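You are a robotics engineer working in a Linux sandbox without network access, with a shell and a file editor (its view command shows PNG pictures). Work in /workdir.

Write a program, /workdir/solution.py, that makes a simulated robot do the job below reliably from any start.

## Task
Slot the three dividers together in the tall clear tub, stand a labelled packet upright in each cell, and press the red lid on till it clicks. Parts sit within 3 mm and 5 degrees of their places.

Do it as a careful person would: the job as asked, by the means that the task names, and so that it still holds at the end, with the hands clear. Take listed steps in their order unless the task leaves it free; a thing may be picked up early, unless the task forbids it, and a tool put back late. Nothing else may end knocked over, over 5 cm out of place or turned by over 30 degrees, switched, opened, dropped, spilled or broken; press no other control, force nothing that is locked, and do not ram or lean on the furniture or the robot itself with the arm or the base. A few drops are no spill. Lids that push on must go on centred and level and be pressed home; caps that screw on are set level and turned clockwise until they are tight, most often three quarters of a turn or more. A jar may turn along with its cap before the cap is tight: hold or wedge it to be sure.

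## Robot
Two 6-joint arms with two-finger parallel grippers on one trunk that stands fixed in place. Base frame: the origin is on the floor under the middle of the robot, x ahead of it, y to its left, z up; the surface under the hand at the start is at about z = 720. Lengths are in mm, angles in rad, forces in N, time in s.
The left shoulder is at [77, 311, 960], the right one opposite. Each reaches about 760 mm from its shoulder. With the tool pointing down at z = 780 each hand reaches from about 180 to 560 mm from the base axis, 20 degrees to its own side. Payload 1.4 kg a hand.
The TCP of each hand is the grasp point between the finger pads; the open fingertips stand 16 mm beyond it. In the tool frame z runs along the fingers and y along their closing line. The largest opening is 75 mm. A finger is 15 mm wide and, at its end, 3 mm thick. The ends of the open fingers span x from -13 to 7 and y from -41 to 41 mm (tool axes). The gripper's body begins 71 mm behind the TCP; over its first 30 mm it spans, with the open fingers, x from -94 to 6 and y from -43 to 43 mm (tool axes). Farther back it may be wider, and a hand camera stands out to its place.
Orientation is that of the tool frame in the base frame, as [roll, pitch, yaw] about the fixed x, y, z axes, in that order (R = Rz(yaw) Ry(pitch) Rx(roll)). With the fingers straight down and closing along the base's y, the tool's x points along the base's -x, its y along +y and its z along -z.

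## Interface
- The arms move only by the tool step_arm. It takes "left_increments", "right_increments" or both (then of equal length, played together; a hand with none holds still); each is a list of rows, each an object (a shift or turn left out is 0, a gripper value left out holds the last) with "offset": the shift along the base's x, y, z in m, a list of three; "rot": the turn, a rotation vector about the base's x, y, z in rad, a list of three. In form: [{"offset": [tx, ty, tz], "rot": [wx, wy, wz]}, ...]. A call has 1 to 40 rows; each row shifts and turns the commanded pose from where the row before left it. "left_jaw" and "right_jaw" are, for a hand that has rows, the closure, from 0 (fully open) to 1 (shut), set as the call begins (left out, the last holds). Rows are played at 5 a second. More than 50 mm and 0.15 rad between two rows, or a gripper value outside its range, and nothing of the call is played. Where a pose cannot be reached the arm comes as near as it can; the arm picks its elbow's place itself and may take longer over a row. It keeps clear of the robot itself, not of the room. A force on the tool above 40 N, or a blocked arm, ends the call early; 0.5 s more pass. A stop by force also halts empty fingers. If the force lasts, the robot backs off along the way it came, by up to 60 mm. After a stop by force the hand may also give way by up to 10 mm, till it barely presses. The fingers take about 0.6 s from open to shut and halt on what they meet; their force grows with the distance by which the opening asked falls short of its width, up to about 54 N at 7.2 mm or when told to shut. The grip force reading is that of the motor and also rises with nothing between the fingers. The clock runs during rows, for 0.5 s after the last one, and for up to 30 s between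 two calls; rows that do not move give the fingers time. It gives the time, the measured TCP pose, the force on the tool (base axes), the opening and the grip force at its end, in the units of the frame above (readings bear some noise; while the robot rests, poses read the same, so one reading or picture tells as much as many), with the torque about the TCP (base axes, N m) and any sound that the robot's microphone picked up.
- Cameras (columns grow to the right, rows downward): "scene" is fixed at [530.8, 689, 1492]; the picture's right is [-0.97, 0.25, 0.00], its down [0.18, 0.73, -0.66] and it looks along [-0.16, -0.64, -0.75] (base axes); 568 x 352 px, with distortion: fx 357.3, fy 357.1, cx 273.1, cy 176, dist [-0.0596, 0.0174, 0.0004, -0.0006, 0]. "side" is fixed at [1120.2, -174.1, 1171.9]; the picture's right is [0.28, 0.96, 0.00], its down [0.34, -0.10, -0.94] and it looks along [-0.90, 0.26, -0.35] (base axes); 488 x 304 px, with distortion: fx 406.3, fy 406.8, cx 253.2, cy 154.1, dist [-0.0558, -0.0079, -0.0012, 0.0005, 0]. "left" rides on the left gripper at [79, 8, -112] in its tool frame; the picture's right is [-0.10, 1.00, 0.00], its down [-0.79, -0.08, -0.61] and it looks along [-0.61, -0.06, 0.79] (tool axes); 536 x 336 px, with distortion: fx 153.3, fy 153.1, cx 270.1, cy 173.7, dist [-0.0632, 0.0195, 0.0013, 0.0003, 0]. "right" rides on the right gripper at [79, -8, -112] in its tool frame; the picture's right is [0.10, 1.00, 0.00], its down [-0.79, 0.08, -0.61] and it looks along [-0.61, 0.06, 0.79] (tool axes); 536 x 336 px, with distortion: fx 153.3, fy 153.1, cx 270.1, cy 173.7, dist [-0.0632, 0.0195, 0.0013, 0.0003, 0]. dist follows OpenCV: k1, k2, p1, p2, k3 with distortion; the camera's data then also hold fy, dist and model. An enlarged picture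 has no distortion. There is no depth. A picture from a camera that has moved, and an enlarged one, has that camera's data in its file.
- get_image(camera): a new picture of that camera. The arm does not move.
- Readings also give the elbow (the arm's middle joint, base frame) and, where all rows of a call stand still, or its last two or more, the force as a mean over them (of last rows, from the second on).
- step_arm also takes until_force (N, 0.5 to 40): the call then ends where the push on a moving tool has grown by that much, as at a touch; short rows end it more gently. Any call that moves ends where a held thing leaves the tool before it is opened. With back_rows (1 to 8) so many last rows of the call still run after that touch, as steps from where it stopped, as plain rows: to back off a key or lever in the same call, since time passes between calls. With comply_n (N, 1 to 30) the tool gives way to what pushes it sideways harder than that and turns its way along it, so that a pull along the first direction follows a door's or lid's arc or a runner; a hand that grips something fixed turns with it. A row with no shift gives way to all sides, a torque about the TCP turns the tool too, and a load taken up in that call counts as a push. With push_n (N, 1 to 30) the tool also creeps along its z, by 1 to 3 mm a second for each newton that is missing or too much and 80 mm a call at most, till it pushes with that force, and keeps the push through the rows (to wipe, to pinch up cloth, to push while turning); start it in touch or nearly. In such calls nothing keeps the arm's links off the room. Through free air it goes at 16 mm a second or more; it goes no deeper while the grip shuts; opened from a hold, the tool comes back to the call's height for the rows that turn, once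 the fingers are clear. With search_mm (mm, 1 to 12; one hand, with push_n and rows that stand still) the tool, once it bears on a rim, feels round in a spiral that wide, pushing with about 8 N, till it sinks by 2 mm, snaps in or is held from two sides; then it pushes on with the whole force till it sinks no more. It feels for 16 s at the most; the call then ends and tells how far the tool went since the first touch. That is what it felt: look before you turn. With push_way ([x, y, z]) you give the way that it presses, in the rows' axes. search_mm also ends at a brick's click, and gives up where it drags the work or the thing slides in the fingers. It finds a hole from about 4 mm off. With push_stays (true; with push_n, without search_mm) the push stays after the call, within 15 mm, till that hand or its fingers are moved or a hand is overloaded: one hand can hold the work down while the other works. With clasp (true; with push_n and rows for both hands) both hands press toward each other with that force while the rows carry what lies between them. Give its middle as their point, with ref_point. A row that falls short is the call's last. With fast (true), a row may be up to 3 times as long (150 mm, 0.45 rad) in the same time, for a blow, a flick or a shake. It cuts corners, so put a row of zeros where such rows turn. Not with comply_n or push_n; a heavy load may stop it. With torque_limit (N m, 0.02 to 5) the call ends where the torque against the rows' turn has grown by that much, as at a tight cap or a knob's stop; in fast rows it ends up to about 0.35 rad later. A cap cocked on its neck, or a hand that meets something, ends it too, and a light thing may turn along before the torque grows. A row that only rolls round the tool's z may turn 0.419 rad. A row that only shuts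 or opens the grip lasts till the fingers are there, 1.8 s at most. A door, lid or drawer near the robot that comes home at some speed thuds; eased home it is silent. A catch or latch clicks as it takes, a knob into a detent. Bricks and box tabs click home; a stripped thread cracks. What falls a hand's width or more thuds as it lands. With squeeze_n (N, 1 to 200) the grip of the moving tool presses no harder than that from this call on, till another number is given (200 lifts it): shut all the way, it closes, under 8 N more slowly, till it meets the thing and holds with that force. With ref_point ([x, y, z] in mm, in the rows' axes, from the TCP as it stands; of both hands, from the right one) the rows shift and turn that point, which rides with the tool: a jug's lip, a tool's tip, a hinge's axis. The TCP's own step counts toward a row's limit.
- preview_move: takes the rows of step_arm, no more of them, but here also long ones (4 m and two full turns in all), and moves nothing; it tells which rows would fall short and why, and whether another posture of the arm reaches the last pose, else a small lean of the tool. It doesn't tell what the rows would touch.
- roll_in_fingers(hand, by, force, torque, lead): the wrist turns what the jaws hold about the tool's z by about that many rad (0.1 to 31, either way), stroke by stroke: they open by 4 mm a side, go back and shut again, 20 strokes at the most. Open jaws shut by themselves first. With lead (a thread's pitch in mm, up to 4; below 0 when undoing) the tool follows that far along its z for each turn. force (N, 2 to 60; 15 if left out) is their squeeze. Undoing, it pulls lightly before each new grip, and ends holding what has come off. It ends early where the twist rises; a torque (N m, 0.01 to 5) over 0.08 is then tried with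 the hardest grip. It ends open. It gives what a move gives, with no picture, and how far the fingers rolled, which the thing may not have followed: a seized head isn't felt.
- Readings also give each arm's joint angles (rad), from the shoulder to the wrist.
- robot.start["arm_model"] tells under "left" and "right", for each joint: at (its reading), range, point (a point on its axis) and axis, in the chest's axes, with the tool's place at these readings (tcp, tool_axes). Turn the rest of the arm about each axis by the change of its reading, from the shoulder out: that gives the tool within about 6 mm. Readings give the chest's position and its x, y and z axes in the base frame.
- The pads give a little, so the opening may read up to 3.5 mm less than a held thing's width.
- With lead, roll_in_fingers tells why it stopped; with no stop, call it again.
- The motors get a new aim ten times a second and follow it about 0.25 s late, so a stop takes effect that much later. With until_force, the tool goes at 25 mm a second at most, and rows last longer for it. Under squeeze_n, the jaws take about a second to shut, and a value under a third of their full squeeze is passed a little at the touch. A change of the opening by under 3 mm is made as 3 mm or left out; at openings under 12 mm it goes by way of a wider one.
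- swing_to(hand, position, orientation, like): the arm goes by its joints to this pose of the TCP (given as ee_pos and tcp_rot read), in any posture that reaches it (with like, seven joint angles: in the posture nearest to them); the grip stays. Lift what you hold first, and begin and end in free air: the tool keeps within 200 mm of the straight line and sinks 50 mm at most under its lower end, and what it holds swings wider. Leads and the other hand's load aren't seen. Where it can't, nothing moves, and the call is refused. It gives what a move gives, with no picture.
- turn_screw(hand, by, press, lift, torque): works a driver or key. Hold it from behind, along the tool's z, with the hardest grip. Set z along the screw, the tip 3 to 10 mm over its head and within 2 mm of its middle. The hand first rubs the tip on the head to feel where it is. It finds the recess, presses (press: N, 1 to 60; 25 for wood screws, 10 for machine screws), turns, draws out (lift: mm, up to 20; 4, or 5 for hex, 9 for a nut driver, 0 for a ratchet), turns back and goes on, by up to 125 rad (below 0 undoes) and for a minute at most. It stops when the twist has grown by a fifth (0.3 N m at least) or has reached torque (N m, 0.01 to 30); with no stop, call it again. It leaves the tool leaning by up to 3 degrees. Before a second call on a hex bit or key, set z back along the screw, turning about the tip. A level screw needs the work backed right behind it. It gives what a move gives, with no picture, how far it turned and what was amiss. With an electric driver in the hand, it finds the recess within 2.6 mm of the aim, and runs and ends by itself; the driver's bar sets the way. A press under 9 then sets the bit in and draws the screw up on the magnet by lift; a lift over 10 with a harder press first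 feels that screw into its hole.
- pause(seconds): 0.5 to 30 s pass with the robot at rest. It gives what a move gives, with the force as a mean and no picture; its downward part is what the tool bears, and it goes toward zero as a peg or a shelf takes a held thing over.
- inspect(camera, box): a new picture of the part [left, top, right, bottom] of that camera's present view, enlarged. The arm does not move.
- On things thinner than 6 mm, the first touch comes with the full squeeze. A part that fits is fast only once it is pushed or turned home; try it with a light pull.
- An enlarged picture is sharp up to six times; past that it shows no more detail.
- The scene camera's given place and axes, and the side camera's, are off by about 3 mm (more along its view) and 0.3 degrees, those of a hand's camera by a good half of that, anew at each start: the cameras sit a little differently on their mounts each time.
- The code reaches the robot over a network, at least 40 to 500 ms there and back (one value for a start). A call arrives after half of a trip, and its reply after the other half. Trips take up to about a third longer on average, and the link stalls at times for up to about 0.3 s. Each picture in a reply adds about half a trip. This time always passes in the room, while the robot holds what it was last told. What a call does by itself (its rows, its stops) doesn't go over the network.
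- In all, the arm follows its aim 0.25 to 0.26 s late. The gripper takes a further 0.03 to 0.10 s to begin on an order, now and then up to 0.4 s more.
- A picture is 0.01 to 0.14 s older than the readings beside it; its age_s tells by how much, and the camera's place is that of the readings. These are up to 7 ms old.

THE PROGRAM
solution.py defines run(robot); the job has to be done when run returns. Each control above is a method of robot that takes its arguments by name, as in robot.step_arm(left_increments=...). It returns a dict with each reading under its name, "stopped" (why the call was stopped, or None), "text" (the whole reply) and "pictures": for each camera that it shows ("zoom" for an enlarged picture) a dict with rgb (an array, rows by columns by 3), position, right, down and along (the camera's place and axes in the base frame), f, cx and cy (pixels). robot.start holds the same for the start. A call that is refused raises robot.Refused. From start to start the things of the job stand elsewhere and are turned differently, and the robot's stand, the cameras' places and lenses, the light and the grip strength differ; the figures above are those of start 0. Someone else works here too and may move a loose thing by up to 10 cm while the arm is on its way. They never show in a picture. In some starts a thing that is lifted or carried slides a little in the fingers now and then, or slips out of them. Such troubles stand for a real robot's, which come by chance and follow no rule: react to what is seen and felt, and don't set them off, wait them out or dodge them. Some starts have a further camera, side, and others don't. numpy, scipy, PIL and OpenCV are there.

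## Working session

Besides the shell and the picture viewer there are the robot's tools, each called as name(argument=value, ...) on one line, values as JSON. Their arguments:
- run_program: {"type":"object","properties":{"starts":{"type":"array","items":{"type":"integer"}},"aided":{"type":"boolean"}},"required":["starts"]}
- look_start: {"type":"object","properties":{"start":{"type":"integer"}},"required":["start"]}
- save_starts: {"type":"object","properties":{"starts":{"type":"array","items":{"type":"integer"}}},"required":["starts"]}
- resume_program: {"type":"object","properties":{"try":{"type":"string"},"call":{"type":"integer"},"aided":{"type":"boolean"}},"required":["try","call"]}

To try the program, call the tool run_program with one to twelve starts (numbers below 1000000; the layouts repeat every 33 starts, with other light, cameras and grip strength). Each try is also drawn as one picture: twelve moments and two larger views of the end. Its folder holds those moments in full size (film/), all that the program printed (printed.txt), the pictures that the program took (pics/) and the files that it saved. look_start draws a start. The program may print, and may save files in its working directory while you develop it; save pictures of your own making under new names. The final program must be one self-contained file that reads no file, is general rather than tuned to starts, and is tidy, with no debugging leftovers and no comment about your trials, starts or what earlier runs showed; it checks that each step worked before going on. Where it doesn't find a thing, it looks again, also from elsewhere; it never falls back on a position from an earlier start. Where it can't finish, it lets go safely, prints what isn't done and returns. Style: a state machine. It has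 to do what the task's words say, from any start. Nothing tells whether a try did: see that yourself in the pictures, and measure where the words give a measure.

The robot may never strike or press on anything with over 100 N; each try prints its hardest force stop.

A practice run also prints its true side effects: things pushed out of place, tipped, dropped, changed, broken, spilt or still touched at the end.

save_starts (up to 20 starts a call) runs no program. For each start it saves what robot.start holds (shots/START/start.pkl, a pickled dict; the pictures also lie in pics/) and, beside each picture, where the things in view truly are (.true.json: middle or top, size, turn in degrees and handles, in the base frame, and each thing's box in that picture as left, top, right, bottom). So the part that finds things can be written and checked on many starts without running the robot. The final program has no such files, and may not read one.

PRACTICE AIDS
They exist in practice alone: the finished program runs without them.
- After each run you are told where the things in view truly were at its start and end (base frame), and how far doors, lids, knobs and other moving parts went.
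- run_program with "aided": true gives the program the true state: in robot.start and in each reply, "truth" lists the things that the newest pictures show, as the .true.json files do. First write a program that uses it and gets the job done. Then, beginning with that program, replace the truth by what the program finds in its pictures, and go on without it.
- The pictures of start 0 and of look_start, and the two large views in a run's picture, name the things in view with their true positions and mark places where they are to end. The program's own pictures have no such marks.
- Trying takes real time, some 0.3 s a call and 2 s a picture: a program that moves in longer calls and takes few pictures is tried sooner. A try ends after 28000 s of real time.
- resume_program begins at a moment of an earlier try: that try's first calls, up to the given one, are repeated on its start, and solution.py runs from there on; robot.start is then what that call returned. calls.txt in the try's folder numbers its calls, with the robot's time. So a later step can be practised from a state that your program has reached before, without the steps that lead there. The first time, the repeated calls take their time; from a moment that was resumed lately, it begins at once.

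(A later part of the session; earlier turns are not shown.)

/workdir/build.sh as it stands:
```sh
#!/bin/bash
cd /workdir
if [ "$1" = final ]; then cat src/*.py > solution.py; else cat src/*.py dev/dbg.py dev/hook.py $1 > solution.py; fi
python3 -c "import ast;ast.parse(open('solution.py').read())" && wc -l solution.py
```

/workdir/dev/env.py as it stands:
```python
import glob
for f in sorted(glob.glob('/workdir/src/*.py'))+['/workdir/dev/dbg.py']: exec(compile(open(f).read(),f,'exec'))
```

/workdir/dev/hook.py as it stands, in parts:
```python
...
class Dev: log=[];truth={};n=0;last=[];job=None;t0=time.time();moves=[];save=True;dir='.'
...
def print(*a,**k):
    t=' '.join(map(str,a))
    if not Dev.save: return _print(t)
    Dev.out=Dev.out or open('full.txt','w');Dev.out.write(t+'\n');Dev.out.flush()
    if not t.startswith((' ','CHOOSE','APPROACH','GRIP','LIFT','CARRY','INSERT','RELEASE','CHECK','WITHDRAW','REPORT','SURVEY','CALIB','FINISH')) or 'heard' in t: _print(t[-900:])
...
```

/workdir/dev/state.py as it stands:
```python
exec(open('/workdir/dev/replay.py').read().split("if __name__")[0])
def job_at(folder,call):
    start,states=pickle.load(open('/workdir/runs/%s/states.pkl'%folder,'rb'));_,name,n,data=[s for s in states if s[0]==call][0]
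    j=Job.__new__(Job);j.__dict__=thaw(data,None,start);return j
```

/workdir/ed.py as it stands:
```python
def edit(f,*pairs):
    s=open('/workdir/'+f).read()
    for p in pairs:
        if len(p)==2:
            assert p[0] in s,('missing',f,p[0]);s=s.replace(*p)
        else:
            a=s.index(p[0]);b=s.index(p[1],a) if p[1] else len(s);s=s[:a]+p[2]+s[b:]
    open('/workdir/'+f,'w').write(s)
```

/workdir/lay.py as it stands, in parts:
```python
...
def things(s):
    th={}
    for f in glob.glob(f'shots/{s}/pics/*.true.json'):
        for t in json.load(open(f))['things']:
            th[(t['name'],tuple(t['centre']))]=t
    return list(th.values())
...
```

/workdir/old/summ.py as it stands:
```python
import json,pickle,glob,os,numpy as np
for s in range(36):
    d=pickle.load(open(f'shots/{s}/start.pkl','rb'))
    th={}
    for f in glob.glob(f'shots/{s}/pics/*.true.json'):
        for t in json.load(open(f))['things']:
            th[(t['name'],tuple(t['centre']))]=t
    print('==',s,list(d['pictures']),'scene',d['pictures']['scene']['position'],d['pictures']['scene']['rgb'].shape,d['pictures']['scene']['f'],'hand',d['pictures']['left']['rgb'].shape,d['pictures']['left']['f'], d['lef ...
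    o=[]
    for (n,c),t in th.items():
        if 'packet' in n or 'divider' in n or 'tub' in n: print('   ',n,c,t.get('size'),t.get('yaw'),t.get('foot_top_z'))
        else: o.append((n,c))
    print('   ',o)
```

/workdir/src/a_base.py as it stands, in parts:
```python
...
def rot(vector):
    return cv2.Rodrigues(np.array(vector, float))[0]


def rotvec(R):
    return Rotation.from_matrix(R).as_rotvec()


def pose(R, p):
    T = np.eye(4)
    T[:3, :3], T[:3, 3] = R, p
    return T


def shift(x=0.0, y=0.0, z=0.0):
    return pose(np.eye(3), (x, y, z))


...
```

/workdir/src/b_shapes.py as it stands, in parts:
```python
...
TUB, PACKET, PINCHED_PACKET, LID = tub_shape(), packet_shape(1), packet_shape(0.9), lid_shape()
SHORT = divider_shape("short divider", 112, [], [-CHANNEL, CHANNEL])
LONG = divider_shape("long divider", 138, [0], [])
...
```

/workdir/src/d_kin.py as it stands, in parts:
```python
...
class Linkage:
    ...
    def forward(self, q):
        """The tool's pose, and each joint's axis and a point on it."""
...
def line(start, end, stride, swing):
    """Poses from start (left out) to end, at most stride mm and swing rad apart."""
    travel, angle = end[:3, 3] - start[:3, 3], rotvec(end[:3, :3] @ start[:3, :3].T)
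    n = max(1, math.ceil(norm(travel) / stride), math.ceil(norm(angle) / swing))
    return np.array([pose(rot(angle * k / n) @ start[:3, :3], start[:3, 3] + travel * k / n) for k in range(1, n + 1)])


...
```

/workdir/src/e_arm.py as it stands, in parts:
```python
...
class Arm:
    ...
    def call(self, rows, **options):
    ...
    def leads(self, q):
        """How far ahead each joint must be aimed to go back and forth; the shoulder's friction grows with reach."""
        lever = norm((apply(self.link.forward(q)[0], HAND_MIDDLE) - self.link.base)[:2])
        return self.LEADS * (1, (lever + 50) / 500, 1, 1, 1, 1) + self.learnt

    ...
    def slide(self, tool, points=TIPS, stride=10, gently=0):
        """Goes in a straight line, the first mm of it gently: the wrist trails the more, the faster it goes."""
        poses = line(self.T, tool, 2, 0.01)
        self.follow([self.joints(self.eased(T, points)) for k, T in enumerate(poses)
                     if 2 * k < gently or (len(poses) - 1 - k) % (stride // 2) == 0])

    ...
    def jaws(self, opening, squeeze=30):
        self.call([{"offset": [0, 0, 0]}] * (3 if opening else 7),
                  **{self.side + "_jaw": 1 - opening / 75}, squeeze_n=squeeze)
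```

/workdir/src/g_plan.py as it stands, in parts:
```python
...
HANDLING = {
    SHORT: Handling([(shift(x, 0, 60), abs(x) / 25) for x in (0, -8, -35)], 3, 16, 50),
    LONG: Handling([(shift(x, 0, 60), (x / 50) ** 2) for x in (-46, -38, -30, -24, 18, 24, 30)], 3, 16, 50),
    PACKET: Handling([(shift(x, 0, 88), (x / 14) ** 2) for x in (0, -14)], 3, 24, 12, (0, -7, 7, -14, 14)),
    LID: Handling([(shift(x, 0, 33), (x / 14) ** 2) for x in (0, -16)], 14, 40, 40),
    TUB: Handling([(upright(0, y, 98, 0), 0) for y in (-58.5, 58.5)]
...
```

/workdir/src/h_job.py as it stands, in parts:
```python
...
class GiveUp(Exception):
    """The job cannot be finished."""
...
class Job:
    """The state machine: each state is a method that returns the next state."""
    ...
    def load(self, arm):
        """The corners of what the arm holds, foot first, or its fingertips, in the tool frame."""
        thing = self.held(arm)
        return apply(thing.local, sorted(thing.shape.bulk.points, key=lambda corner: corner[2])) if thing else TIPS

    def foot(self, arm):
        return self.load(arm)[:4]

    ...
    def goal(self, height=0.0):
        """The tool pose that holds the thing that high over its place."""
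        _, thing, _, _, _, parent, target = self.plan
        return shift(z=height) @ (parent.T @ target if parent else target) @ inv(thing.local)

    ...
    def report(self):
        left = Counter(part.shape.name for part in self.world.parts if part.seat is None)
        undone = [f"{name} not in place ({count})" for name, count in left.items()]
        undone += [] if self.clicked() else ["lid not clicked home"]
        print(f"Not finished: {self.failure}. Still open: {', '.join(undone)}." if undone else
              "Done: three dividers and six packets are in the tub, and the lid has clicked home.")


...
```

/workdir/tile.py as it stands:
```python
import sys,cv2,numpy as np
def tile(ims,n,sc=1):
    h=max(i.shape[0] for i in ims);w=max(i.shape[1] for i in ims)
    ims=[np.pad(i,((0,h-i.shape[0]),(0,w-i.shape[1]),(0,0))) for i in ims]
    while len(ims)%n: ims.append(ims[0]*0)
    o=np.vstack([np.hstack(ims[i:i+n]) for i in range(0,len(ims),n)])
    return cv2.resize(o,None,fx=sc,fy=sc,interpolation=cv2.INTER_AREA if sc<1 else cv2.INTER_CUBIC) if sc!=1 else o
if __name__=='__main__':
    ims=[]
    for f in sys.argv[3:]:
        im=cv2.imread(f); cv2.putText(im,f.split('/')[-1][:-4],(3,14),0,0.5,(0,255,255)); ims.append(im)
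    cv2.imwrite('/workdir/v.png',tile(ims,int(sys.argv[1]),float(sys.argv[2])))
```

```bash
cd /workdir && grep -n "" runs/026_start104/full.txt | sed -n '/APPROACH.*lid/,$p' | cut -c1-230 | head -60; grep -h "STOPPED" runs/0{1,2}*/full.txt | sed 's/STOPPED [0-9]*//' | sort | uniq -c | sort -rn | head; grep -l "STOPPED" runs/0{1,2}*/full.txt
```

```text
346:APPROACH c489 968s lid left cost 0.0 at [440. 245.] grasp [ 0.  0. 33.] tilt 15 to [ 0.  0. 91.]
347:  look 112 c497 0.2s tub 0.83 (s0.83/226 r0.81/220) err [ 1.  -4.2 -0.1] yaw 0.6 tilt 0.1/0
348:  look 113 c500 0.3s lid 0.88 (s0.88/69 r0.66/29 l0.90/80) err [ 0.1 -4.6  0.1] yaw -0.2 tilt 0.4/0
349:  look 114 c504 0.2s lid 0.86 (s0.83/45 r0.68/27 l0.88/68) err [ 0.1 -4.6  0.1] yaw -0.3 tilt 0.4/0
350:GRIP c504 998s
351:       settle 1.1 -0.4 -> 1.1 -0.4 in 0
352:       settle 0.3 0.6 -> 0.3 0.6 in 0
353:LIFT c506 1003s
354:   STOPPED 507 stopped in row 15 (left hand): the held thing left the tool; the commanded pose is now the measured one
355:   TEXT 507 heard: thud
356:   TEXT 507 stopped in row 15 (left hand): the held thing left the tool; the commanded pose is now the measured one
357:RECOVER c507 1008s
358:LIFT c507 1008s
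359:RETRIEVE c507 1008s
360:  look 115 c513 0.3s lid 0.90 (s0.88/77 r0.76/28 l0.91/81) err [ 0.2 -5.2  0.7] yaw 0.5 tilt 0.1/0
361:CHOOSE c513 1017s
362:APPROACH c513 1017s lid left cost 0.0 at [440. 250.] grasp [ 0.  0. 33.] tilt 15 to [ 0.  0. 91.]
363:  look 116 c517 0.2s tub 0.83 (s0.84/226 r0.81/221) err [ 0.9 -4.7 -0.1] yaw 0.6 tilt 0.1/0
364:  look 117 c520 0.2s lid 0.90 (s0.87/67 r0.74/28 l0.92/80) err [-0.1 -5.3  0.1] yaw 0.5 tilt 0.2/0
365:  look 118 c524 0.2s lid 0.87 (s0.82/44 r0.74/26 l0.89/68) err [ 0.  -5.2  0.1] yaw 0.5 tilt 0.2/0
366:GRIP c524 1032s
367:       settle 1.5 0.4 -> 1.5 0.4 in 0
368:       settle 0.3 -0.4 -> 0.3 -0.4 in 0
369:LIFT c526 1037s
370:  look 119 c530 0.3s lid 0.92 (s0.88/49 r0.86/32 l0.90/65) err [-0.1 -5.3  0.4] yaw 0.4 tilt 0.0/0
371:       misfit [  0.1  -0.1  86.8  24.9 295.   18.2] gap 13.2 F [-0.4, -0.5, -3.9] slid [ 0.1 -0.1 -0.1  0.2  0.2  0.2]
372:CARRY c530 1045s
373:  look 120 c534 0.6s lid 0.93 (s0.90/62 r0.91/63 l0.90/64) err [ 0.8 -5.  -0.2] yaw 0.5 tilt 0.4/0 | tub 0.85 (s0.87/146 r0.81/166 l0.79/44) err [ 0.9 -4.6 -0.1] yaw 0.6 tilt 0.2/0
374:       misfit [ 0.3  0.3 -0.1 -0.2  2.5 16.9] gap 13.2 F [-6.5, 5.9, -1.5] slid [ 0.  -0.  -0.1  0.3  0.2  0.1]
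375:INSERT c534 1056s
376:       lower 20: 2.7 -2.4 in 0
377:       settle 2.7 -2.4 -> 1.8 1.4 in 1
378:  look 121 c538 0.5s lid 0.90 (s0.90/62 r0.90/63 l0.82/64) err [ 0.2 -5.2  0.2] yaw 0.5 tilt 0.5/0 | tub 0.85 (s0.87/147 r0.82/166 l0.80/49) err [ 1.  -4.7 -0.1] yaw 0.7 tilt 0.2/0
379:       misfit [-0.4 -0.1 -0.2  1.2  0.1 19.2] gap 13.2 F [6.9, -5.4, 0.4] slid [ 0.  -0.  -0.1  0.2  0.1 -0.7]
380:       lower 13: 2.8 -3.0 in 1
381:       settle 2.8 -3.0 -> 0.2 0.2 in 1
382:  look 122 c543 0.5s lid 0.93 (s0.89/62 r0.91/64 l0.90/64) err [ 0.9 -5.1  0.8] yaw -0.2 tilt 0.4/0 | tub 0.86 (s0.88/147 r0.82/162 l0.81/44) err [ 1.  -4.6 -0.1] yaw 0.6 tilt 0.2/0
383:       misfit [-0.2  0.1  0.2 -0.2  0.4 12.8] gap 13.2 F [-0.5, 1.4, -3.7] slid [-0.  -0.1 -0.1  0.3  0.1 -0.2]
384:       lower -3: 1.1 0.3 in 1
385:  look 123 c547 0.5s lid 0.92 (s0.89/62 r0.89/66 l0.90/64) err [ 0.4 -5.2  0.4] yaw -0.3 tilt 0.3/0 | tub 0.86 (s0.88/136 r0.81/150 l0.83/39) err [ 0.9 -4.6 -0.1] yaw 0.6 tilt 0.2/0
386:       misfit [-0.1 -0.2  0.1 -0.4  0.2  1.4] gap 13.2 F [1.4, -0.5, 4.6] slid [-0.  -0.1 -0.1  0.4  0.1  0.4]
387:RELEASE c547 1079s
388:WITHDRAW c547 1079s
389:CHECK c550 1084s
390:  look 124 c553 0.5s lid 0.93 (s0.91/67 r0.91/68 l0.90/70) err [ 0.6 -4.3  0.6] yaw -0.3 tilt 0.1/0 | tub 0.87 (s0.89/136 r0.82/150 l0.83/29) err [ 0.8 -4.6 -0.1] yaw 0.6 tilt 0.2/0
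391:       misfit [ 0.  -0.   0.1 -0.2  0.1  1.7] gap 74.9 F [2.3, -2.8, -1.8] slid 
392:CHOOSE c553 1086s
393:PRESS c553 1086s
394:  look 125 c562 0.3s lid 0.95 (s0.91/67 r0.93/68 l0.92/60) err [ 0.7 -4.2  0.7] yaw -0.3 tilt 0.2/0
395:       misfit [-0.1 -0.   0.1 -0.2  0.1  1.7] gap 55.8 F [-6.2, -5.3, -0.2] slid 
396:       settle 0.4 -2.2 -> 0.4 -2.2 in 0
397:   TEXT 565 heard: snap
398:WITHDRAW c565 1123s
399:CHECK c568 1129s
400:  look 126 c571 0.5s lid 0.92 (s0.84/65 r0.92/68 l0.92/61) err [ 0.8 -3.7  1.5] yaw -0.3 tilt 0.2/0 | tub 0.82 (s0.87/135 r0.82/22 l0.75/148) err [ 0.9 -4.4 -0.1] yaw 0.6 tilt 0.2/0
401:       misfit [-0.1  0.   0.  -0.2  0.5  1.5] gap 74.6 F [0.2, 1.2, -2.4] slid 
402:CHOOSE c571 1132s
403:FINISH c571 1132s
404:REPORT c574 1141s
405:Done: three dividers and six packets are in the tub, and the lid has clicked home.
      2     stopped in row 4 (right hand): the force on the tool passed its limit at 40 N (the readings are from after the stop); the commanded pose is now the measured one
      1     stopped in row 7 (right hand): the held thing left the tool; the commanded pose is now the measured one
      1     stopped in row 15 (left hand): the held thing left the tool; the commanded pose is now the measured one
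runs/017_start19/full.txt
runs/020_start19/full.txt
runs/023_start49/full.txt
runs/026_start104/full.txt
```

```bash
cd /workdir && python3 summ.py 026 | cut -c1-260; cat moved.py | head -20; cat slides.py | head -20; python3 - <<'E'
import pickle
for r,c in (('026_start104',507),):
    L=pickle.load(open('runs/%s/log.pkl'%r,'rb'))
    for k in (c-1,c): print(k,L[k][2]['clock'],L[k][2]['left_ee_pos'],len(L[k][1].get('left_increments',[])))
E
```

```text
026_start100  Shr@65:0.4 Lor@112:0.3S3/1 Lor@160:0.4 Par@208:1.3 Par@253:1.9 Par@300:0.6S0/5 Par@348:0.8 Par@397:0.7S0/7 Par@443:1.1 Lir@488:0.3 | settle 21 0 ['Done']
026_start101  Shr@65:0.6 Lor@111:0.1 Lol@159:0.2 Par@216:0.6 Par@264:1.3 Par@308:0.6 Par@352:1.3 Par@396:0.9 Par@440:0.7 Lil@487:0.4 | settle 22 0 ['Done']
026_start102  Shr@65:0.7 Lor@111:0.5 Lor@161:0.3 Par@210:1.3 Par@254:0.7 Par@304:0.5 Par@351:0.6 Par@400:1.4 Par@444:1.8 Lil@494:--M1F1 Lil@513:0.3 | settle 38 0 ['Done']
026_start103  Shr@65:0.4 Lor@115:0.3 Lol@164:0.1I5B4 Par@318:0.6 Par@366:0.2 Par@415:0.7 Par@461:1.1 Par@505:0.9 Par@550:0.5 Lil@600:--M1F1 Lil@621:0.7 | settle 51 3 ['Done']
026_start104  Shl@65:0.7M1 Lol@108:0.1 Lol@155:0.3 Par@206:0.2 Pal@254:1.7 Par@300:0.6 Par@347:1.4 Par@392:0.9 Par@438:1.6S1/9 Lil@489:--R1!1 Lil@513:0.2 | settle 21 1 ['Done']
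026_start105  Tur@64:0.8F1 Shr@102:0.3 Lor@151:0.3 Lor@206:0.3M1 Par@256:1.0 Par@304:0.4 Par@351:0.7 Par@396:1.1 Par@441:0.8 Par@486:0.5 Lil@530:0.4S4/2 | settle 39 1 ['Done']
026_start106  Shr@64:0.5 Lor@114:0.6 Lor@164:0.3 Par@214:0.4 Par@261:0.6 Par@308:1.2 Par@353:1.1 Par@398:0.3 Par@441:0.1 Lil@489:0.4 | settle 34 1 ['Done']
026_start107  Tur@64:0.5F1 Shr@101:0.6 Lor@144:0.3M1 Lor@197:0.0M1 Par@247:1.2 Par@291:1.0 Par@337:1.0 Par@387:1.2 Par@430:1.1 Par@478:0.8 Lil@525:0.2 | settle 33 0 ['Done']
026_start108  Tur@65:0.6F1 Shr@109:0.3 Lor@153:0.5 Lor@200:0.1 Par@247:1.0S0/6 Par@300:1.0 Par@354:1.1 Par@400:0.1 Par@445:1.5 Par@492:1.0 Lil@535:0.2 | settle 40 1 ['Done']
026_start109  Shl@66:0.6 Lol@120:0.5 Lol@167:0.6 Par@215:0.6 Par@263:0.4 Pal@308:0.6 Pal@357:0.8 Par@406:1.2 Par@457:0.6 Lil@504:0.6 | settle 35 0 ['Done']
026_start110  Shl@66:0.1 Lor@110:0.4 Lol@162:0.3 Par@217:0.9 Par@262:0.5 Par@310:0.3 Par@353:0.4 Par@396:1.1 Par@443:1.0 Lil@489:0.7 | settle 27 1 ['Done']
026_start111  Tur@64:1.4F1 Shl@102:0.7 Lol@154:0.4 Lol@202:0.4I2B1 Par@286:2.0 Pal@335:1.7 Par@388:2.0 Par@434:1.6 Pal@479:0.1 Par@529:1.3 Par@578:0.5 Lil@623:0.3 | settle 41 0 ['Done']
exec(open('dev/state.py').read())
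import re,collections
C=collections.defaultdict(list)
for r in sorted(sum([glob.glob('runs/%s*'%a) for a in sys.argv[1:]],[])):
    start,S=pickle.load(open(r+'/states.pkl','rb'));prev=None;o=''
    for c,name,n,data in S:
        if name in('survey','calibrate'): continue
        w=thaw(data,None,start)['world'];cur=[(t.parent is None,t.T) for t in (w.tub,w.rest,*w.parts)]
        if prev:
            for t,(f0,A),(f1,B) in zip((w.tub,w.rest,*w.parts),prev,cur):
                d=twist(inv(A)@B)/U
                if f0 and f1 and (norm(d[3:])>6 or abs(d[2])>6): o+=' %s@%d(%s):%.0fmm/%.0f'%(t.shape.name[:6],c,name,norm(d[3:]),d[2])
        prev=cur
    if o: _print(r[5:],o)
    for m in re.finditer(r'CHECK c\d+ .*\n +look \d+ c\d+ \S+ (?:MISSING )?(\w+)[ d]* ([\d.]+) \((.*?)\)',open(r+'/full.txt').read()): C[m[1]].append(float(m[2]))
for k,v in C.items(): _print(k,len(v),np.sort(v)[:8],np.median(v))
exec(open('dev/env.py').read())
import re
for d in sorted(sum([glob.glob('runs/%s*'%a if '_' not in a else 'runs/'+a) for a in sys.argv[1:]],[])):
    t=open(d+'/full.txt').read()
    for blk in re.split(r'\n(?=APPROACH)',t)[1:]:
        m=re.match(r'APPROACH c(\d+) \d+s (\w+).*? (left|right)',blk);Z=[]
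        for c,err,sl in re.findall(r'look \d+ c(\d+) [^|\n]*?err \[(.*?)\].*\n.*slid \[(.*?)\]',blk):
            Z.append((int(c),float(sl.split()[5])-float(err.split()[2]),float(sl.split()[1])))
        if Z and (np.ptp([z[1] for z in Z]+[0])>4.5): print(d[5:],m[2],m[1],' '.join('%.0f/%.0f'%z[1:] for z in Z))
506 736.1 [441.5, 253.3, 752.7] 7
507 740.1 [442.6, 253.0, 864.4] 15
```

```bash
cd /workdir && sed -n '/APPROACH c164/,/APPROACH c318/p' runs/026_start103/full.txt | sed 's/ yaw/ y/g; s/ tilt/ t/g; s/^ *//; s/ ([^)]*)//g' | cut -c1-170 | grep -v "^LIFT\|^CARRY" | head -120
```

```text
APPROACH c164 322s long divider left cost 2.7 at [523.  60.] grasp [30. -0. 60.] t 25 to [ 0. 20.  4.]
look 41 c173 0.3s tub 0.78 err [ 1.8 -2.1 -0.3] y 0.3 t 0.0/0
look 42 c176 0.3s long d 0.75 err [ 1.5 -2.4  0. ] y 0.3 t 0.1/0
look 43 c180 0.2s long d 0.72 err [ 1.5 -2.4  0. ] y 0.4 t 0.1/0
GRIP c180 345s
settle 2.0 -1.7 -> 1.1 -0.1 in 2
settle 0.5 0.0 -> 0.5 0.0 in 0
look 44 c188 0.2s long d 0.73 err [ 1.9 -2.  -0.6] y -0.3 t 0.7/1
misfit [  -0.6   -0.5  -18.6  -51.2 -154.5  102.4] gap 2.1 F [-0.9, 0.6, -4.0] slid [ 0.2 -0.2  0.1 -0.8  0.  -0.8]
look 45 c193 0.4s long d 0.79 err [ 1.9 -1.7  0.5] y 0.4 t 3.4/4 | tub 0.86 err [ 1.8 -2.1 -0.3] y 0.4 t 0.0/0
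misfit [  2.5   2.2  -0.1   2.9  -0.9 102.5] gap 2.1 F [-6.8, 9.8, -2.4] slid [ 0.3 -0.1  0.1  0.1 -0.  -0.1]
INSERT c193 372s
lower 106: 3.2 -2.9 in 0
settle 3.2 -2.9 -> 0.4 2.1 in 1
look 46 c197 0.4s long d 0.77 err [ 1.5 -2.6  0.1] y 0.5 t 4.0/4 | tub 0.87 err [ 1.8 -2.  -0.3] y 0.4 t 0.0/0
misfit [  2.7   2.9   0.1  -0.    0.4 107.2] gap 2.1 F [-3.8, 3.9, -2.0] slid [ 0.2 -0.1  0.1 -0.1 -0.  -0.2]
lower 84: 2.9 -8.8 in 1
settle 2.9 -8.8 -> 0.3 0.5 in 1
look 47 c202 0.5s long d 0.78 err [ 1.4 -1.8  0.2] y 0.3 t 2.7/3 | tub 0.86 err [ 1.4 -1.5 -0.3] y -0.6 t 0.0/0
misfit [ 2.1  1.5 -0.2 -0.5 -0.1 83.2] gap 2.1 F [5.0, -5.0, 0.1] slid [ 0.2 -0.2  0.1 -0.1 -0.  -0.6]
look 48 c207 0.5s long d 0.75 err [ 1.4 -2.3 -0.3] y 0.1 t 2.5/3 | tub 0.86 err [ 1.8 -1.5 -0.3] y -0.1 t 0.0/0
misfit [ 2.   1.4  0.2 -0.5  4.4 75.7] gap 2.1 F [-6.2, 6.7, 3.0] slid [ 0.2 -0.4  0.1  0.3 -0.   0.5]
lower 64: 4.7 12.2 in 2 BLOCKED
look 49 c211 0.2s long d 0.73 err [ 1.8 -2.5 -0.1] y 0.3 t 4.6/5
misfit [  3.7   2.6   0.3  -2.5   5.6 101.9] gap 2.1 F [7.0, -8.1, 0.7] slid [ 0.3 -0.7  0.1 -0.1 -0.  -1.4]
look 50 c216 0.5s long d 0.78 err [ 1.5 -1.6  0.4] y -0.2 t 4.5/5 | tub 0.87 err [ 1.9 -1.5 -0.3] y -0.1 t 0.0/0
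misfit [  3.2   3.1  -0.2  -1.7   3.4 109.4] gap 2.1 F [-2.1, 3.9, 1.0] slid [ 0.3 -0.5  0.1  0.3 -0.1 -0. ]
INSERT c216 418s
lower 106: 1.3 -0.1 in 1
settle 1.3 -0.1 -> 1.3 -0.1 in 0
look 51 c220 0.5s long d 0.77 err [ 1.8 -1.8 -0.4] y 0.0 t 4.0/4 | tub 0.87 err [ 1.9 -1.6 -0.3] y -0.1 t 0.0/0
misfit [  3.1   2.4  -0.   -0.8   0.4 104.6] gap 2.1 F [5.9, -7.6, 0.5] slid [ 0.3 -0.5  0.1  0.  -0.1 -0.6]
lower 84: 4.2 3.4 in 1
settle 4.2 3.4 -> 1.0 2.6 in 5
look 52 c229 0.5s long d 0.77 err [ 2.  -1.9  0.4] y -0.0 t 2.8/3 | tub 0.87 err [ 1.8 -1.7 -0.3] y -0.0 t 0.0/0
misfit [ 1.9  2.  -0.  -0.7  1.7 85.4] gap 2.1 F [6.7, -7.5, -0.3] slid [ 0.3 -0.4  0.1 -0.1 -0.  -0.6]
settle 1.8 1.9 -> 1.6 -2.1 in 5
look 53 c237 0.5s long d 0.79 err [ 1.2 -2.1 -0.3] y -0.1 t 2.2/2 | tub 0.87 err [ 1.9 -1.5 -0.3] y -0.1 t 0.0/0
misfit [ 1.5  1.6 -0.   0.5 -0.2 82.7] gap 2.1 F [4.6, -5.5, 1.3] slid [ 0.3 -0.4  0.1  0.1 -0.  -0.1]
look 54 c242 0.5s long d 0.77 err [ 1.6 -1.7  0.2] y -0.3 t 2.2/2 | tub 0.86 err [ 1.9 -1.5 -0.3] y -0.4 t 0.0/0
misfit [ 1.6  1.4  0.1 -0.7  1.6 73.2] gap 2.1 F [4.6, -6.1, 2.1] slid [ 0.3 -0.5  0.1  0.2 -0.1 -0.2]
lower 64: 1.8 9.9 in 2 BLOCKED
look 55 c246 0.2s long d 0.70 err [ 1.8 -2.2 -0.2] y -0.2 t 4.2/4
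misfit [  3.    2.9   0.1  -1.8   0.9 107.9] gap 2.1 F [0.4, -0.5, -2.4] slid [ 0.3 -0.5  0.1  0.1 -0.1 -0.7]
look 56 c250 0.5s long d 0.79 err [ 1.7 -2.5 -0. ] y -0.4 t 3.4/4 | tub 0.87 err [ 2.  -2.3 -0.3] y 0.2 t 0.0/0
misfit [  2.3   2.4   0.3   1.7  -1.2 106. ] gap 2.1 F [-7.1, 7.7, -2.8] slid [ 0.3 -0.4  0.1  0.3 -0.1  0.3]
INSERT c250 486s
lower 106: 2.4 0.1 in 0
settle 2.4 0.1 -> 1.4 0.6 in 2
look 57 c255 0.5s long d 0.79 err [ 1.2 -1.8  0.2] y 0.1 t 3.4/4 | tub 0.87 err [ 2.1 -2.3 -0.3] y 0.2 t 0.0/0
misfit [  2.3   2.5  -0.2   1.2  -0.9 105.2] gap 2.1 F [2.0, -1.7, 0.6] slid [ 0.3 -0.5  0.1  0.3 -0.1 -0.3]
lower 84: 1.1 1.5 in 1
settle 1.1 1.5 -> 0.8 0.9 in 1
look 58 c260 0.5s long d 0.78 err [ 1.2 -1.6 -0.3] y 0.1 t 2.4/3 | tub 0.87 err [ 1.8 -2.  -0.3] y -0.4 t 0.0/0
misfit [ 1.8  1.5 -0.5 -0.6  0.2 85.7] gap 2.1 F [-3.4, 3.8, 0.2] slid [ 0.3 -0.4  0.1  0.1 -0.1  0.3]
look 59 c265 0.4s long d 0.75 err [ 1.5 -2.4  0.5] y -0.5 t 1.7/2 | tub 0.86 err [ 2.2 -2.  -0.3] y -0.5 t 0.0/0
misfit [ 1.7  0.3 -0.  -0.5  3.8 74.5] gap 2.1 F [-8.6, 9.0, 4.2] slid [ 0.3 -0.9  0.1  0.1 -0.1  0.2]
lower 64: 3.8 10.7 in 2 BLOCKED
look 60 c269 0.2s long d 0.72 err [ 1.9 -2.3 -0.4] y -0.3 t 5.2/5
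misfit [  4.6   2.5   0.1  -5.    8.6 113.7] gap 2.1 F [5.7, -6.6, 0.0] slid [ 0.3 -1.2  0.1 -0.3 -0.  -1.5]
look 61 c273 0.5s long d 0.76 err [ 1.5 -2.   0.1] y 0.4 t 1.1/1 | tub 0.87 err [ 1.5 -1.9 -0.3] y -0.0 t 0.0/0
misfit [ 0.7  0.8  0.4  8.3 -3.5 97.1] gap 2.1 F [-7.7, 9.2, -2.2] slid [ 0.3 -1.1  0.1  0.2 -0.1 -0.2]
INSERT c273 531s
lower 106: 9.2 -7.1 in 0
settle 9.2 -7.1 -> 1.4 -1.7 in 1
look 62 c277 0.5s long d 0.78 err [ 2.  -1.6 -0. ] y 0.3 t 2.8/3 | tub 0.86 err [ 1.5 -1.8 -0.3] y -0.0 t 0.0/0
misfit [  2.    2.    0.3  -0.7  -0.7 103. ] gap 2.1 F [2.9, -4.7, -1.1] slid [ 0.3 -1.1  0.1 -0.1 -0.1 -0.7]
look 63 c282 0.5s long d 0.77 err [ 1.9 -1.6  0.2] y 0.0 t 3.5/4 | tub 0.87 err [ 1.5 -1.8 -0.3] y -0.0 t 0.0/0
misfit [ 2.6  2.3 -0.  -2.7  3.8 93.2] gap 2.1 F [6.0, -5.9, 0.3] slid [ 0.3 -1.2  0.1  0.1 -0.1 -0.2]
lower 84: 4.6 10.3 in 2 BLOCKED
look 64 c286 0.3s long d 0.72 err [ 2.2 -2.7  0. ] y 0.1 t 4.0/4
misfit [  3.1   2.6   0.   -3.1   4.2 103.1] gap 2.1 F [0.3, 0.3, -3.3] slid [ 0.4 -1.3  0.1 -0.4 -0.1 -0.6]
look 65 c291 0.5s long d 0.78 err [ 1.8 -2.   0.2] y -0.0 t 3.1/3 | tub 0.87 err [ 1.4 -1.8 -0.3] y -0.0 t 0.0/0
misfit [  2.    2.3  -0.    0.2  -1.2 108.2] gap 2.1 F [-2.5, 3.7, 0.3] slid [ 0.3 -1.1  0.1  0.1 -0.1  0. ]
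INSERT c291 563s
lower 106: 1.3 2.3 in 0
settle 1.3 2.3 -> 1.3 2.3 in 0
look 66 c294 0.5s long d 0.79 err [ 1.7 -2.1 -0.1] y -0.0 t 3.0/3 | tub 0.86 err [ 1.5 -1.8 -0.3] y -0.0 t 0.0/0
misfit [  2.    2.2  -0.    0.3  -1.2 107.9] gap 2.1 F [-2.5, 3.7, 0.3] slid [ 0.3 -1.1  0.1  0.  -0.1 -0.1]
lower 84: 2.8 2.5 in 1
settle 2.8 2.5 -> 0.7 0.7 in 1
look 67 c299 0.4s long d 0.79 err [ 2.  -1.7  0.2] y 0.0 t 1.8/2 | tub 0.86 err [ 2.2 -2.4 -0.3] y -0.2 t 0.1/0
misfit [ 1.2  1.2  0.2  0.6  0.4 84.2] gap 2.1 F [0.8, -0.8, 0.1] slid [ 0.3 -1.   0.1  0.2 -0.1 -0.3]
lower 64: 1.3 -1.4 in 2
look 68 c304 0.5s long d 0.79 err [ 1.6 -1.6 -0. ] y -0.1 t 1.1/1 | tub 0.85 err [ 2.2 -2.1 -0.3] y -0.2 t 0.1/0
misfit [ 0.8  0.7  0.1 -0.7  0.5 62. ] gap 2.1 F [4.6, -7.1, 0.7] slid [ 0.3 -1.   0.1  0.2 -0.1 -0.7]
lower 52: 1.0 -0.1 in 1
look 69 c308 0.5s long d 0.79 err [ 1.6 -1.8 -0.2] y -0.2 t 0.6/1 | tub 0.85 err [ 1.3 -2.3 -0.3] y -0.3 t 0.1/0
misfit [ 0.5  0.4  0.1 -0.4  0.2 51.7] gap 2.1 F [6.2, -8.4, 0.7] slid [ 0.3 -1.   0.1  0.3 -0.1 -0.7]
lower -3: 1.1 -1.1 in 1
look 70 c312 0.5s long d 0.61 err [ 1.9 -2.3  0. ] y 0.5 t 0.2/0 | tub 0.83 err [ 1.9 -1.8 -0.3] y -0.4 t 0.1/0
misfit [-0.1  0.1 -0.2  0.  -0.2 -0. ] gap 2.1 F [-1.1, 0.1, 4.1] slid [ 0.3 -0.9  0.1  0.4 -0.1 -0.7]
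RELEASE c312 609s
WITHDRAW c312 609s
CHECK c315 614s
look 71 c318 0.5s long d 0.83 err [ 2.1 -1.5 -0.1] y 0.4 t 0.1/0 | tub 0.85 err [ 1.9 -1.8 -0.3] y -0.4 t 0.1/0
misfit [-0.1 -0.1 -0.2  0.   0.1 -0.1] gap 74.9 F [2.1, -2.4, -2.8] slid 
CHOOSE c318 617s
APPROACH c318 618s packet right cost 0.0 at [ 443. -319.] grasp [ 0.  0. 88.] t 10 to [-36.   0.   4.]
```

```bash
cd /workdir && python3 summ.py 021 023 024 026 | grep -o " [A-Z][a-z]*@[0-9]*:[^ ]*B[0-9]*" | tr '\n' ' '; echo; python3 summ.py 021 023 024 026 | wc -l; python3 moved.py 021 023 024 026 2>&1 | cut -c1-200
```

```text
 Par@388:2.7I2B1  Par@507:0.4I3B2  Lil@498:0.1I2B1  Lol@164:0.1I5B4  Lol@202:0.4I2B1 
44
021_start25  tub@89(lift):46mm/0
021_start27  tub@77(choose):98mm/-0
023_start42  lid@557(choose):61mm/1
023_start47  lid@705(choose):6mm/-0
023_start49  lid@566(choose):7mm/0
023_start63  tub@186(release):7mm/0 tub@237(release):8mm/0 packet@542(choose):12mm/-24 lid@621(choose):66mm/-0
024_start47  lid@538(choose):6mm/-0
024_start80  lid@558(choose):6mm/-0
024_start89  tub@79(choose):59mm/0
026_start102  lid@513(choose):57mm/-0
026_start103  lid@621(choose):90mm/-1
026_start111  tub@247(lift):8mm/-1
tub 15 [0.69 0.71 0.72 0.74 0.75 0.75 0.75 0.78] 0.78
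short 44 [0.46 0.51 0.57 0.6  0.61 0.62 0.63 0.64] 0.7
long 88 [0.52 0.55 0.55 0.57 0.58 0.59 0.6  0.6 ] 0.68
packet 270 [0.41 0.49 0.5  0.51 0.51 0.52 0.53 0.53] 0.64
lid 97 [0.8  0.85 0.86 0.86 0.86 0.87 0.87 0.87] 0.91
```

```bash
cd /workdir && grep -n "gripping\|handy_spot" src/*.py; sed -n '/def play/,/def leads/p' src/e_arm.py; tail -14 src/h_job.py; awk 'length>120{print FILENAME": "FNR": "length}' src/*.py
```

```text
src/e_arm.py:83:    def gripping(self):
src/h_job.py:25:        self.tries, self.handy_spot = Counter(), np.zeros(3)
src/h_job.py:152:        if not arm.gripping:
src/h_job.py:192:        self.plan = plan_restanding(world) if norm(world.tub.T[:3, 3] - self.handy_spot) > 20 else None
src/h_job.py:194:            self.handy_spot = world.tub.T[:3, 3]
src/h_job.py:223:        if not arm.gripping or arm.gap > way.width + 4:
src/h_job.py:234:        if not self.plan.arm.gripping:
    def play(self, aims):
        """Sends joint aims as rows of tool steps, rounded as the robot takes them."""
        rows = []
        for aim in aims:
            for T in line(self.command, self.link.forward(aim)[0], 45, 0.14):
                R, p = self.command[:3, :3], self.command[:3, 3]
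                offset, swing = np.round([(T[:3, 3] - p) / 1000, rotvec(T[:3, :3] @ R.T)], 4)
                self.command = pose(rot(swing) @ R, p + 1000 * offset)
                rows.append({"offset": offset.tolist(), "rot": swing.tolist()})
        for first in range(0, len(rows), 40):
            self.call(rows[first:first + 40])

    def leads(self, q):

def run(robot):
    job = Job(robot)
    state = job.survey
    endings = iter([job.abandon, job.abandon, job.finish, None])
    while state:
        try:
            state = state()
        except (Stopped, TubMoved, GiveUp, robot.Refused) as trouble:
            if job.failure or not isinstance(trouble, (Stopped, TubMoved)):
                job.failure, state = job.failure or str(trouble), next(endings)
            else:
                state = job.recover if isinstance(trouble, Stopped) else job.follow_tub
    job.report()
src/e_arm.py: 132: 122
src/e_arm.py: 139: 121
src/e_arm.py: 177: 121
src/f_world.py: 181: 123
src/h_job.py: 294: 121
```

```bash
cd /workdir && grep "APPROACH\|candidates" runs/023_start63/full.txt | cut -c1-170; sed -n '/APPROACH c52[0-9]/,/GRIP/p' runs/023_start63/full.txt | cut -c1-170 | head -20; cat cut.py; ls runs/023_start63 | head -20
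```

```text
  candidates 0.68(517,97) 0.31(557,97) 0.27(477,97) 0.26(582,-388)
  candidates 0.79(472,307) 0.28(467,282) 0.28(412,257) 0.28(437,352)
  candidates 0.75(502,-248) 0.74(557,-178) 0.73(577,-288) 0.73(452,-63) 0.72(392,-33) 0.69(412,-213) 0.37(417,-238) 0.30(457,-38) 0.29(592,-263)
  candidates 1.16(567,-43) 0.50(622,-88) 0.49(532,-43) 0.46(507,-118)
  candidates 399.00(496,-29) 402.00(496,-29) 379.00(496,-59) 390.00(496,-59) 276.00(481,-44) 44.00(451,-29) 493.00(511,-44) 4.00(436,-29) 2.00(436,-59) 109.00(466,-89) 32
APPROACH c65 199s packet right cost 0.2 at [455. -64.] grasp [ 0.  0. 88.] tilt 20 to [387.  71. 720.]
  candidates 399.00(496,-29) 402.00(496,-29) 379.00(496,-59) 390.00(496,-59) 276.00(481,-44) 493.00(511,-44) 38.00(451,-44) 2.00(436,-59) 109.00(466,-89) 26.00(451,-74) 4
APPROACH c103 286s tub right cost 27.7 at [569. -43.] grasp [ 0. 58. 98.] tilt 35 to [497. -29. 720.]
APPROACH c140 349s short divider left cost 2.6 at [520.  98.] grasp [ 0.  0. 60.] tilt 25 to [0. 0. 4.]
APPROACH c192 440s long divider left cost 0.6 at [519. 125.] grasp [-30.   0.  60.] tilt 20 to [ 0. 20.  4.]
APPROACH c243 526s long divider left cost 1.1 at [521.  70.] grasp [-30.   0.  60.] tilt 25 to [  0. -20.   4.]
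APPROACH c292 605s packet right cost 0.1 at [ 425. -219.] grasp [ 0.  0. 88.] tilt 20 to [-36.   0.   4.]
APPROACH c340 680s packet right cost 0.5 at [ 506. -249.] grasp [ 0.  0. 88.] tilt 15 to [-36. -39.   4.]
APPROACH c384 739s packet left cost 0.6 at [387.  69.] grasp [ 0.  0. 88.] tilt 20 to [-36.  39.   4.]
APPROACH c434 811s packet right cost 1.0 at [ 562. -176.] grasp [ 0.  0. 88.] tilt 35 to [36.  0.  4.]
APPROACH c487 890s packet right cost 4.6 at [394. -34.] grasp [-14.   0.  88.] tilt 35 to [36. 39.  4.]
APPROACH c535 960s packet right cost 5.3 at [ 582. -287.] grasp [ 0.  0. 88.] tilt 25 to [ 36. -39.   4.]
APPROACH c542 969s packet right cost 4.2 at [ 594. -289.] grasp [ 0.  0. 88.] tilt 35 to [ 36. -39.   4.]
APPROACH c600 1042s lid left cost 0.3 at [474. 309.] grasp [ 0.  0. 33.] tilt 25 to [ 0.  0. 91.]
  candidates 2.02(524,353) 0.96(539,328) 0.86(504,378) 0.69(554,303)
APPROACH c621 1064s lid left cost 0.3 at [523. 354.] grasp [ 0.  0. 33.] tilt 25 to [ 0.  0. 91.]
import sys,cv2,glob
from tile import tile
d=sys.argv[1] if sys.argv[1][0]=='/' else glob.glob('/workdir/runs/'+sys.argv[1]+('' if '_' in sys.argv[1] else '*'))[0];ims=[]
for a in sys.argv[4:]:
    n=int(a.rstrip('abc'));im=cv2.imread(d+'/look%03d.jpg'%n);k=max(1,round(im.shape[1]/560));w=im.shape[1]//k
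    ims+=[im[:,i*w:(i+1)*w] for i in range(k) if a[-1].isdigit() or 'abc'[i] in a]
cv2.imwrite('/workdir/v.png',tile(ims,int(sys.argv[2]),float(sys.argv[3])))
calls.txt
film
film.png
full.txt
log.pkl
look001.jpg
look002.jpg
look003.jpg
look004.jpg
look005.jpg
look006.jpg
look007.jpg
look008.jpg
look009.jpg
look010.jpg
look011.jpg
look012.jpg
look013.jpg
look014.jpg
look015.jpg
```

```bash
cd /workdir && sed -n '1,16p' runs/023_start63/full.txt | cut -c1-150; sed -n '/APPROACH c535/,/GRIP/p' runs/023_start63/full.txt | cut -c1-170; python3 - <<'E'
from lay import things
for t in things(30):
    if 'packet' in t['name']: print(t['centre'],t.get('yaw'))
E
```

```text
SURVEY c0 0s
  candidates 0.68(517,97) 0.31(557,97) 0.27(477,97) 0.26(582,-388)
  look 1 c8 0.2s short 0.65 (s0.65/29)  | long d 0.72 (s0.72/43)  | long d 0.69 (s0.69/53) 
  candidates 0.79(472,307) 0.28(467,282) 0.28(412,257) 0.28(437,352)
  look 2 c12 0.2s lid 0.87 (s0.87/82) 
  candidates 0.75(502,-248) 0.74(557,-178) 0.73(577,-288) 0.73(452,-63) 0.72(392,-33) 0.69(412,-213) 0.37(417,-238) 0.30(457,-38) 0.29(592,-263)
  look 3 c16 0.1s packet 0.83 (s0.83/25) 
  look 4 c17 0.1s packet 0.76 (s0.76/25) 
  look 5 c18 0.2s packet 0.52 (s0.52/27) 
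  look 6 c19 0.1s packet 0.82 (s0.82/22) 
  look 7 c20 0.1s packet 0.76 (s0.76/41) 
  look 8 c21 0.2s MISSING packet 0.22 (s0.22/19) 
  look 9 c22 0.2s packet 0.72 (s0.72/35) 
  look 10 c24 1.2s short 0.75 (s0.70/12 r0.63/8)  | long d 0.82 (s0.79/18 r0.75/19)  | long d 0.86 (s0.83/22 r0.75/13)  | packet 0.75 (s0.63/6 r0.67/9
  look 11 c26 1.2s short 0.75 (s0.69/12 l0.66/11)  | long d 0.83 (s0.78/18 l0.74/11)  | long d 0.85 (s0.82/22 l0.74/14)  | packet 0.72 (s0.63/6 l0.54/
  candidates 1.16(567,-43) 0.50(622,-88) 0.49(532,-43) 0.46(507,-118)
APPROACH c535 960s packet right cost 5.3 at [ 582. -287.] grasp [ 0.  0. 88.] tilt 25 to [ 36. -39.   4.]
  look 118 c539 0.3s tub 0.81 (s0.81/212 l0.79/198) 
  look 119 c542 0.5s packet 0.80 (s0.65/25 r0.82/28 l0.74/11) 
CHOOSE c542 969s
APPROACH c542 969s packet right cost 4.2 at [ 594. -289.] grasp [ 0.  0. 88.] tilt 35 to [ 36. -39.   4.]
  look 120 c547 0.3s tub 0.77 (s0.81/212 r0.69/157 l0.79/198) 
  look 121 c550 0.3s packet 0.77 (s0.67/25 r0.74/53 l0.74/11) 
  look 122 c554 0.3s packet 0.75 (s0.66/24 r0.72/51 l0.74/11) 
GRIP c554 981s
[461.0, -61.0, 764.0] 55.0
[431.0, -218.0, 764.0] -108.0
[399.0, -33.0, 764.0] 74.0
[513.0, -247.0, 764.0] 19.0
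[569.0, -174.0, 764.0] 136.0
[600.0, -287.0, 764.0] -106.0
```

```bash
cd /workdir && python3 - <<'E'
from ed import edit
edit('src/e_arm.py',
('        rows = []\n        for aim in aims:','    def leads(self, q):','''        rows, poses = [], [self.command]
        for aim in aims:
            for T in line(poses[-1], self.link.forward(aim)[0], 45, 0.14):
                R, p = poses[-1][:3, :3], poses[-1][:3, 3]
                offset, swing = np.round([(T[:3, 3] - p) / 1000, rotvec(T[:3, :3] @ R.T)], 4)
                poses.append(pose(rot(swing) @ R, p + 1000 * offset))
                rows.append({"offset": offset.tolist(), "rot": swing.tolist()})
        for first in range(0, len(rows), 40):
            self.call(rows[first:first + 40])
            self.command = poses[min(first + 40, len(rows))]

'''))
edit('src/h_job.py',
('def run(robot):',None,'''def run(robot):
    job = Job(robot)
    remedies = {Stopped: job.recover, TubMoved: job.follow_tub}
    endings = iter([job.abandon, job.abandon, job.finish, None])
    state = job.survey
    while state:
        try:
            state = state()
        except Exception as trouble:
            if type(trouble) in remedies and not job.failure:
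                state = remedies[type(trouble)]
            else:
                job.failure, state = job.failure or trouble, next(endings)
    job.report()
'''))
E
cat > var/fault.py <<'E'
def which():
    c=[t for t in Dev.log[0][2]['truth'] if t['name']=='tall clear tub'][0]['centre']
    return {(521,-98):'low',(426,-84):'high',(318,-206):'divider',(432,-92):'quit long',(401,-151):'refuse',(410,3):'bias',(423,-42):'ram',(466,-37):'quit packet'}[round(c[0]),round(c[1])]
HEIGHTS={'low':{TUB:[22],SHORT:[10],LONG:[12,22],PACKET:[8,16,28],LID:[30]},'high':{PACKET:[50,70,90,110,110,110]},'divider':{SHORT:[40],LONG:[60,100]}}
_lift=Job.lift;DONE=set()
def once(*k):
    if k in DONE: return False
    DONE.add(k);print('INJECT',which(),*[getattr(x,'name',x) for x in k if not isinstance(x,Thing)]);return True
def lift(self):
    arm,t=self.plan.arm,self.plan.thing;H=HEIGHTS.get(which(),{}).get(t.shape)
    if H and ('drop',t) not in DONE:
        DONE.add(('drop',t));h=H.pop(0);print('INJECT drop',t.shape.name,h)
        arm.slide(shift(z=h)@arm.T,self.foot(arm));arm.jaws(arm.gap+6)
        if h<=19: arm.slide(shift(z=25)@arm.T)
        arm.jaws(0,HANDLING[t.shape].squeeze)
        raise Stopped
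    return _lift(self)
Job.lift=lift
_lower2=Job.lower
def lower(self,h):
    arm,t=self.plan.arm,self.plan.thing;w=which()
    if w=='quit long' and t.shape is LONG and h==52 and once('quit'): raise GiveUp('injected')
    if w=='quit packet' and t.shape is PACKET and h==2 and once('quit'): raise ValueError('injected')
    if w=='refuse' and t.shape is SHORT and h==84 and once('refuse'): arm.call([{'offset':[0,0,.2]}])
    if w=='bias' and h=={SHORT:64,LONG:64,PACKET:52,LID:-3}.get(t.shape) and once('bias',t.shape):
        arm.slide(shift(*(t.T[:3,1]*(14 if t.shape is PACKET else 6)))@self.goal(h),self.foot(arm),6,24)
    return _lower2(self,h)
Job.lower=lower
_grip2=Job.grip
def grip(self):
    arm,t=self.plan.arm,self.plan.thing
    if which()=='ram' and t.shape in(SHORT,LID) and once('ram',t.shape):
        arm.slide(t.T@self.plan.approach,stride=4);arm.call([{'offset':[0,0,-.004]}]*(30 if t.shape is LID else 2),until_force=8 if t.shape is LID else .5);raise Stopped
    return _grip2(self)
Job.grip=grip
E
./build.sh var/fault.py
```

```text
1740 solution.py
```

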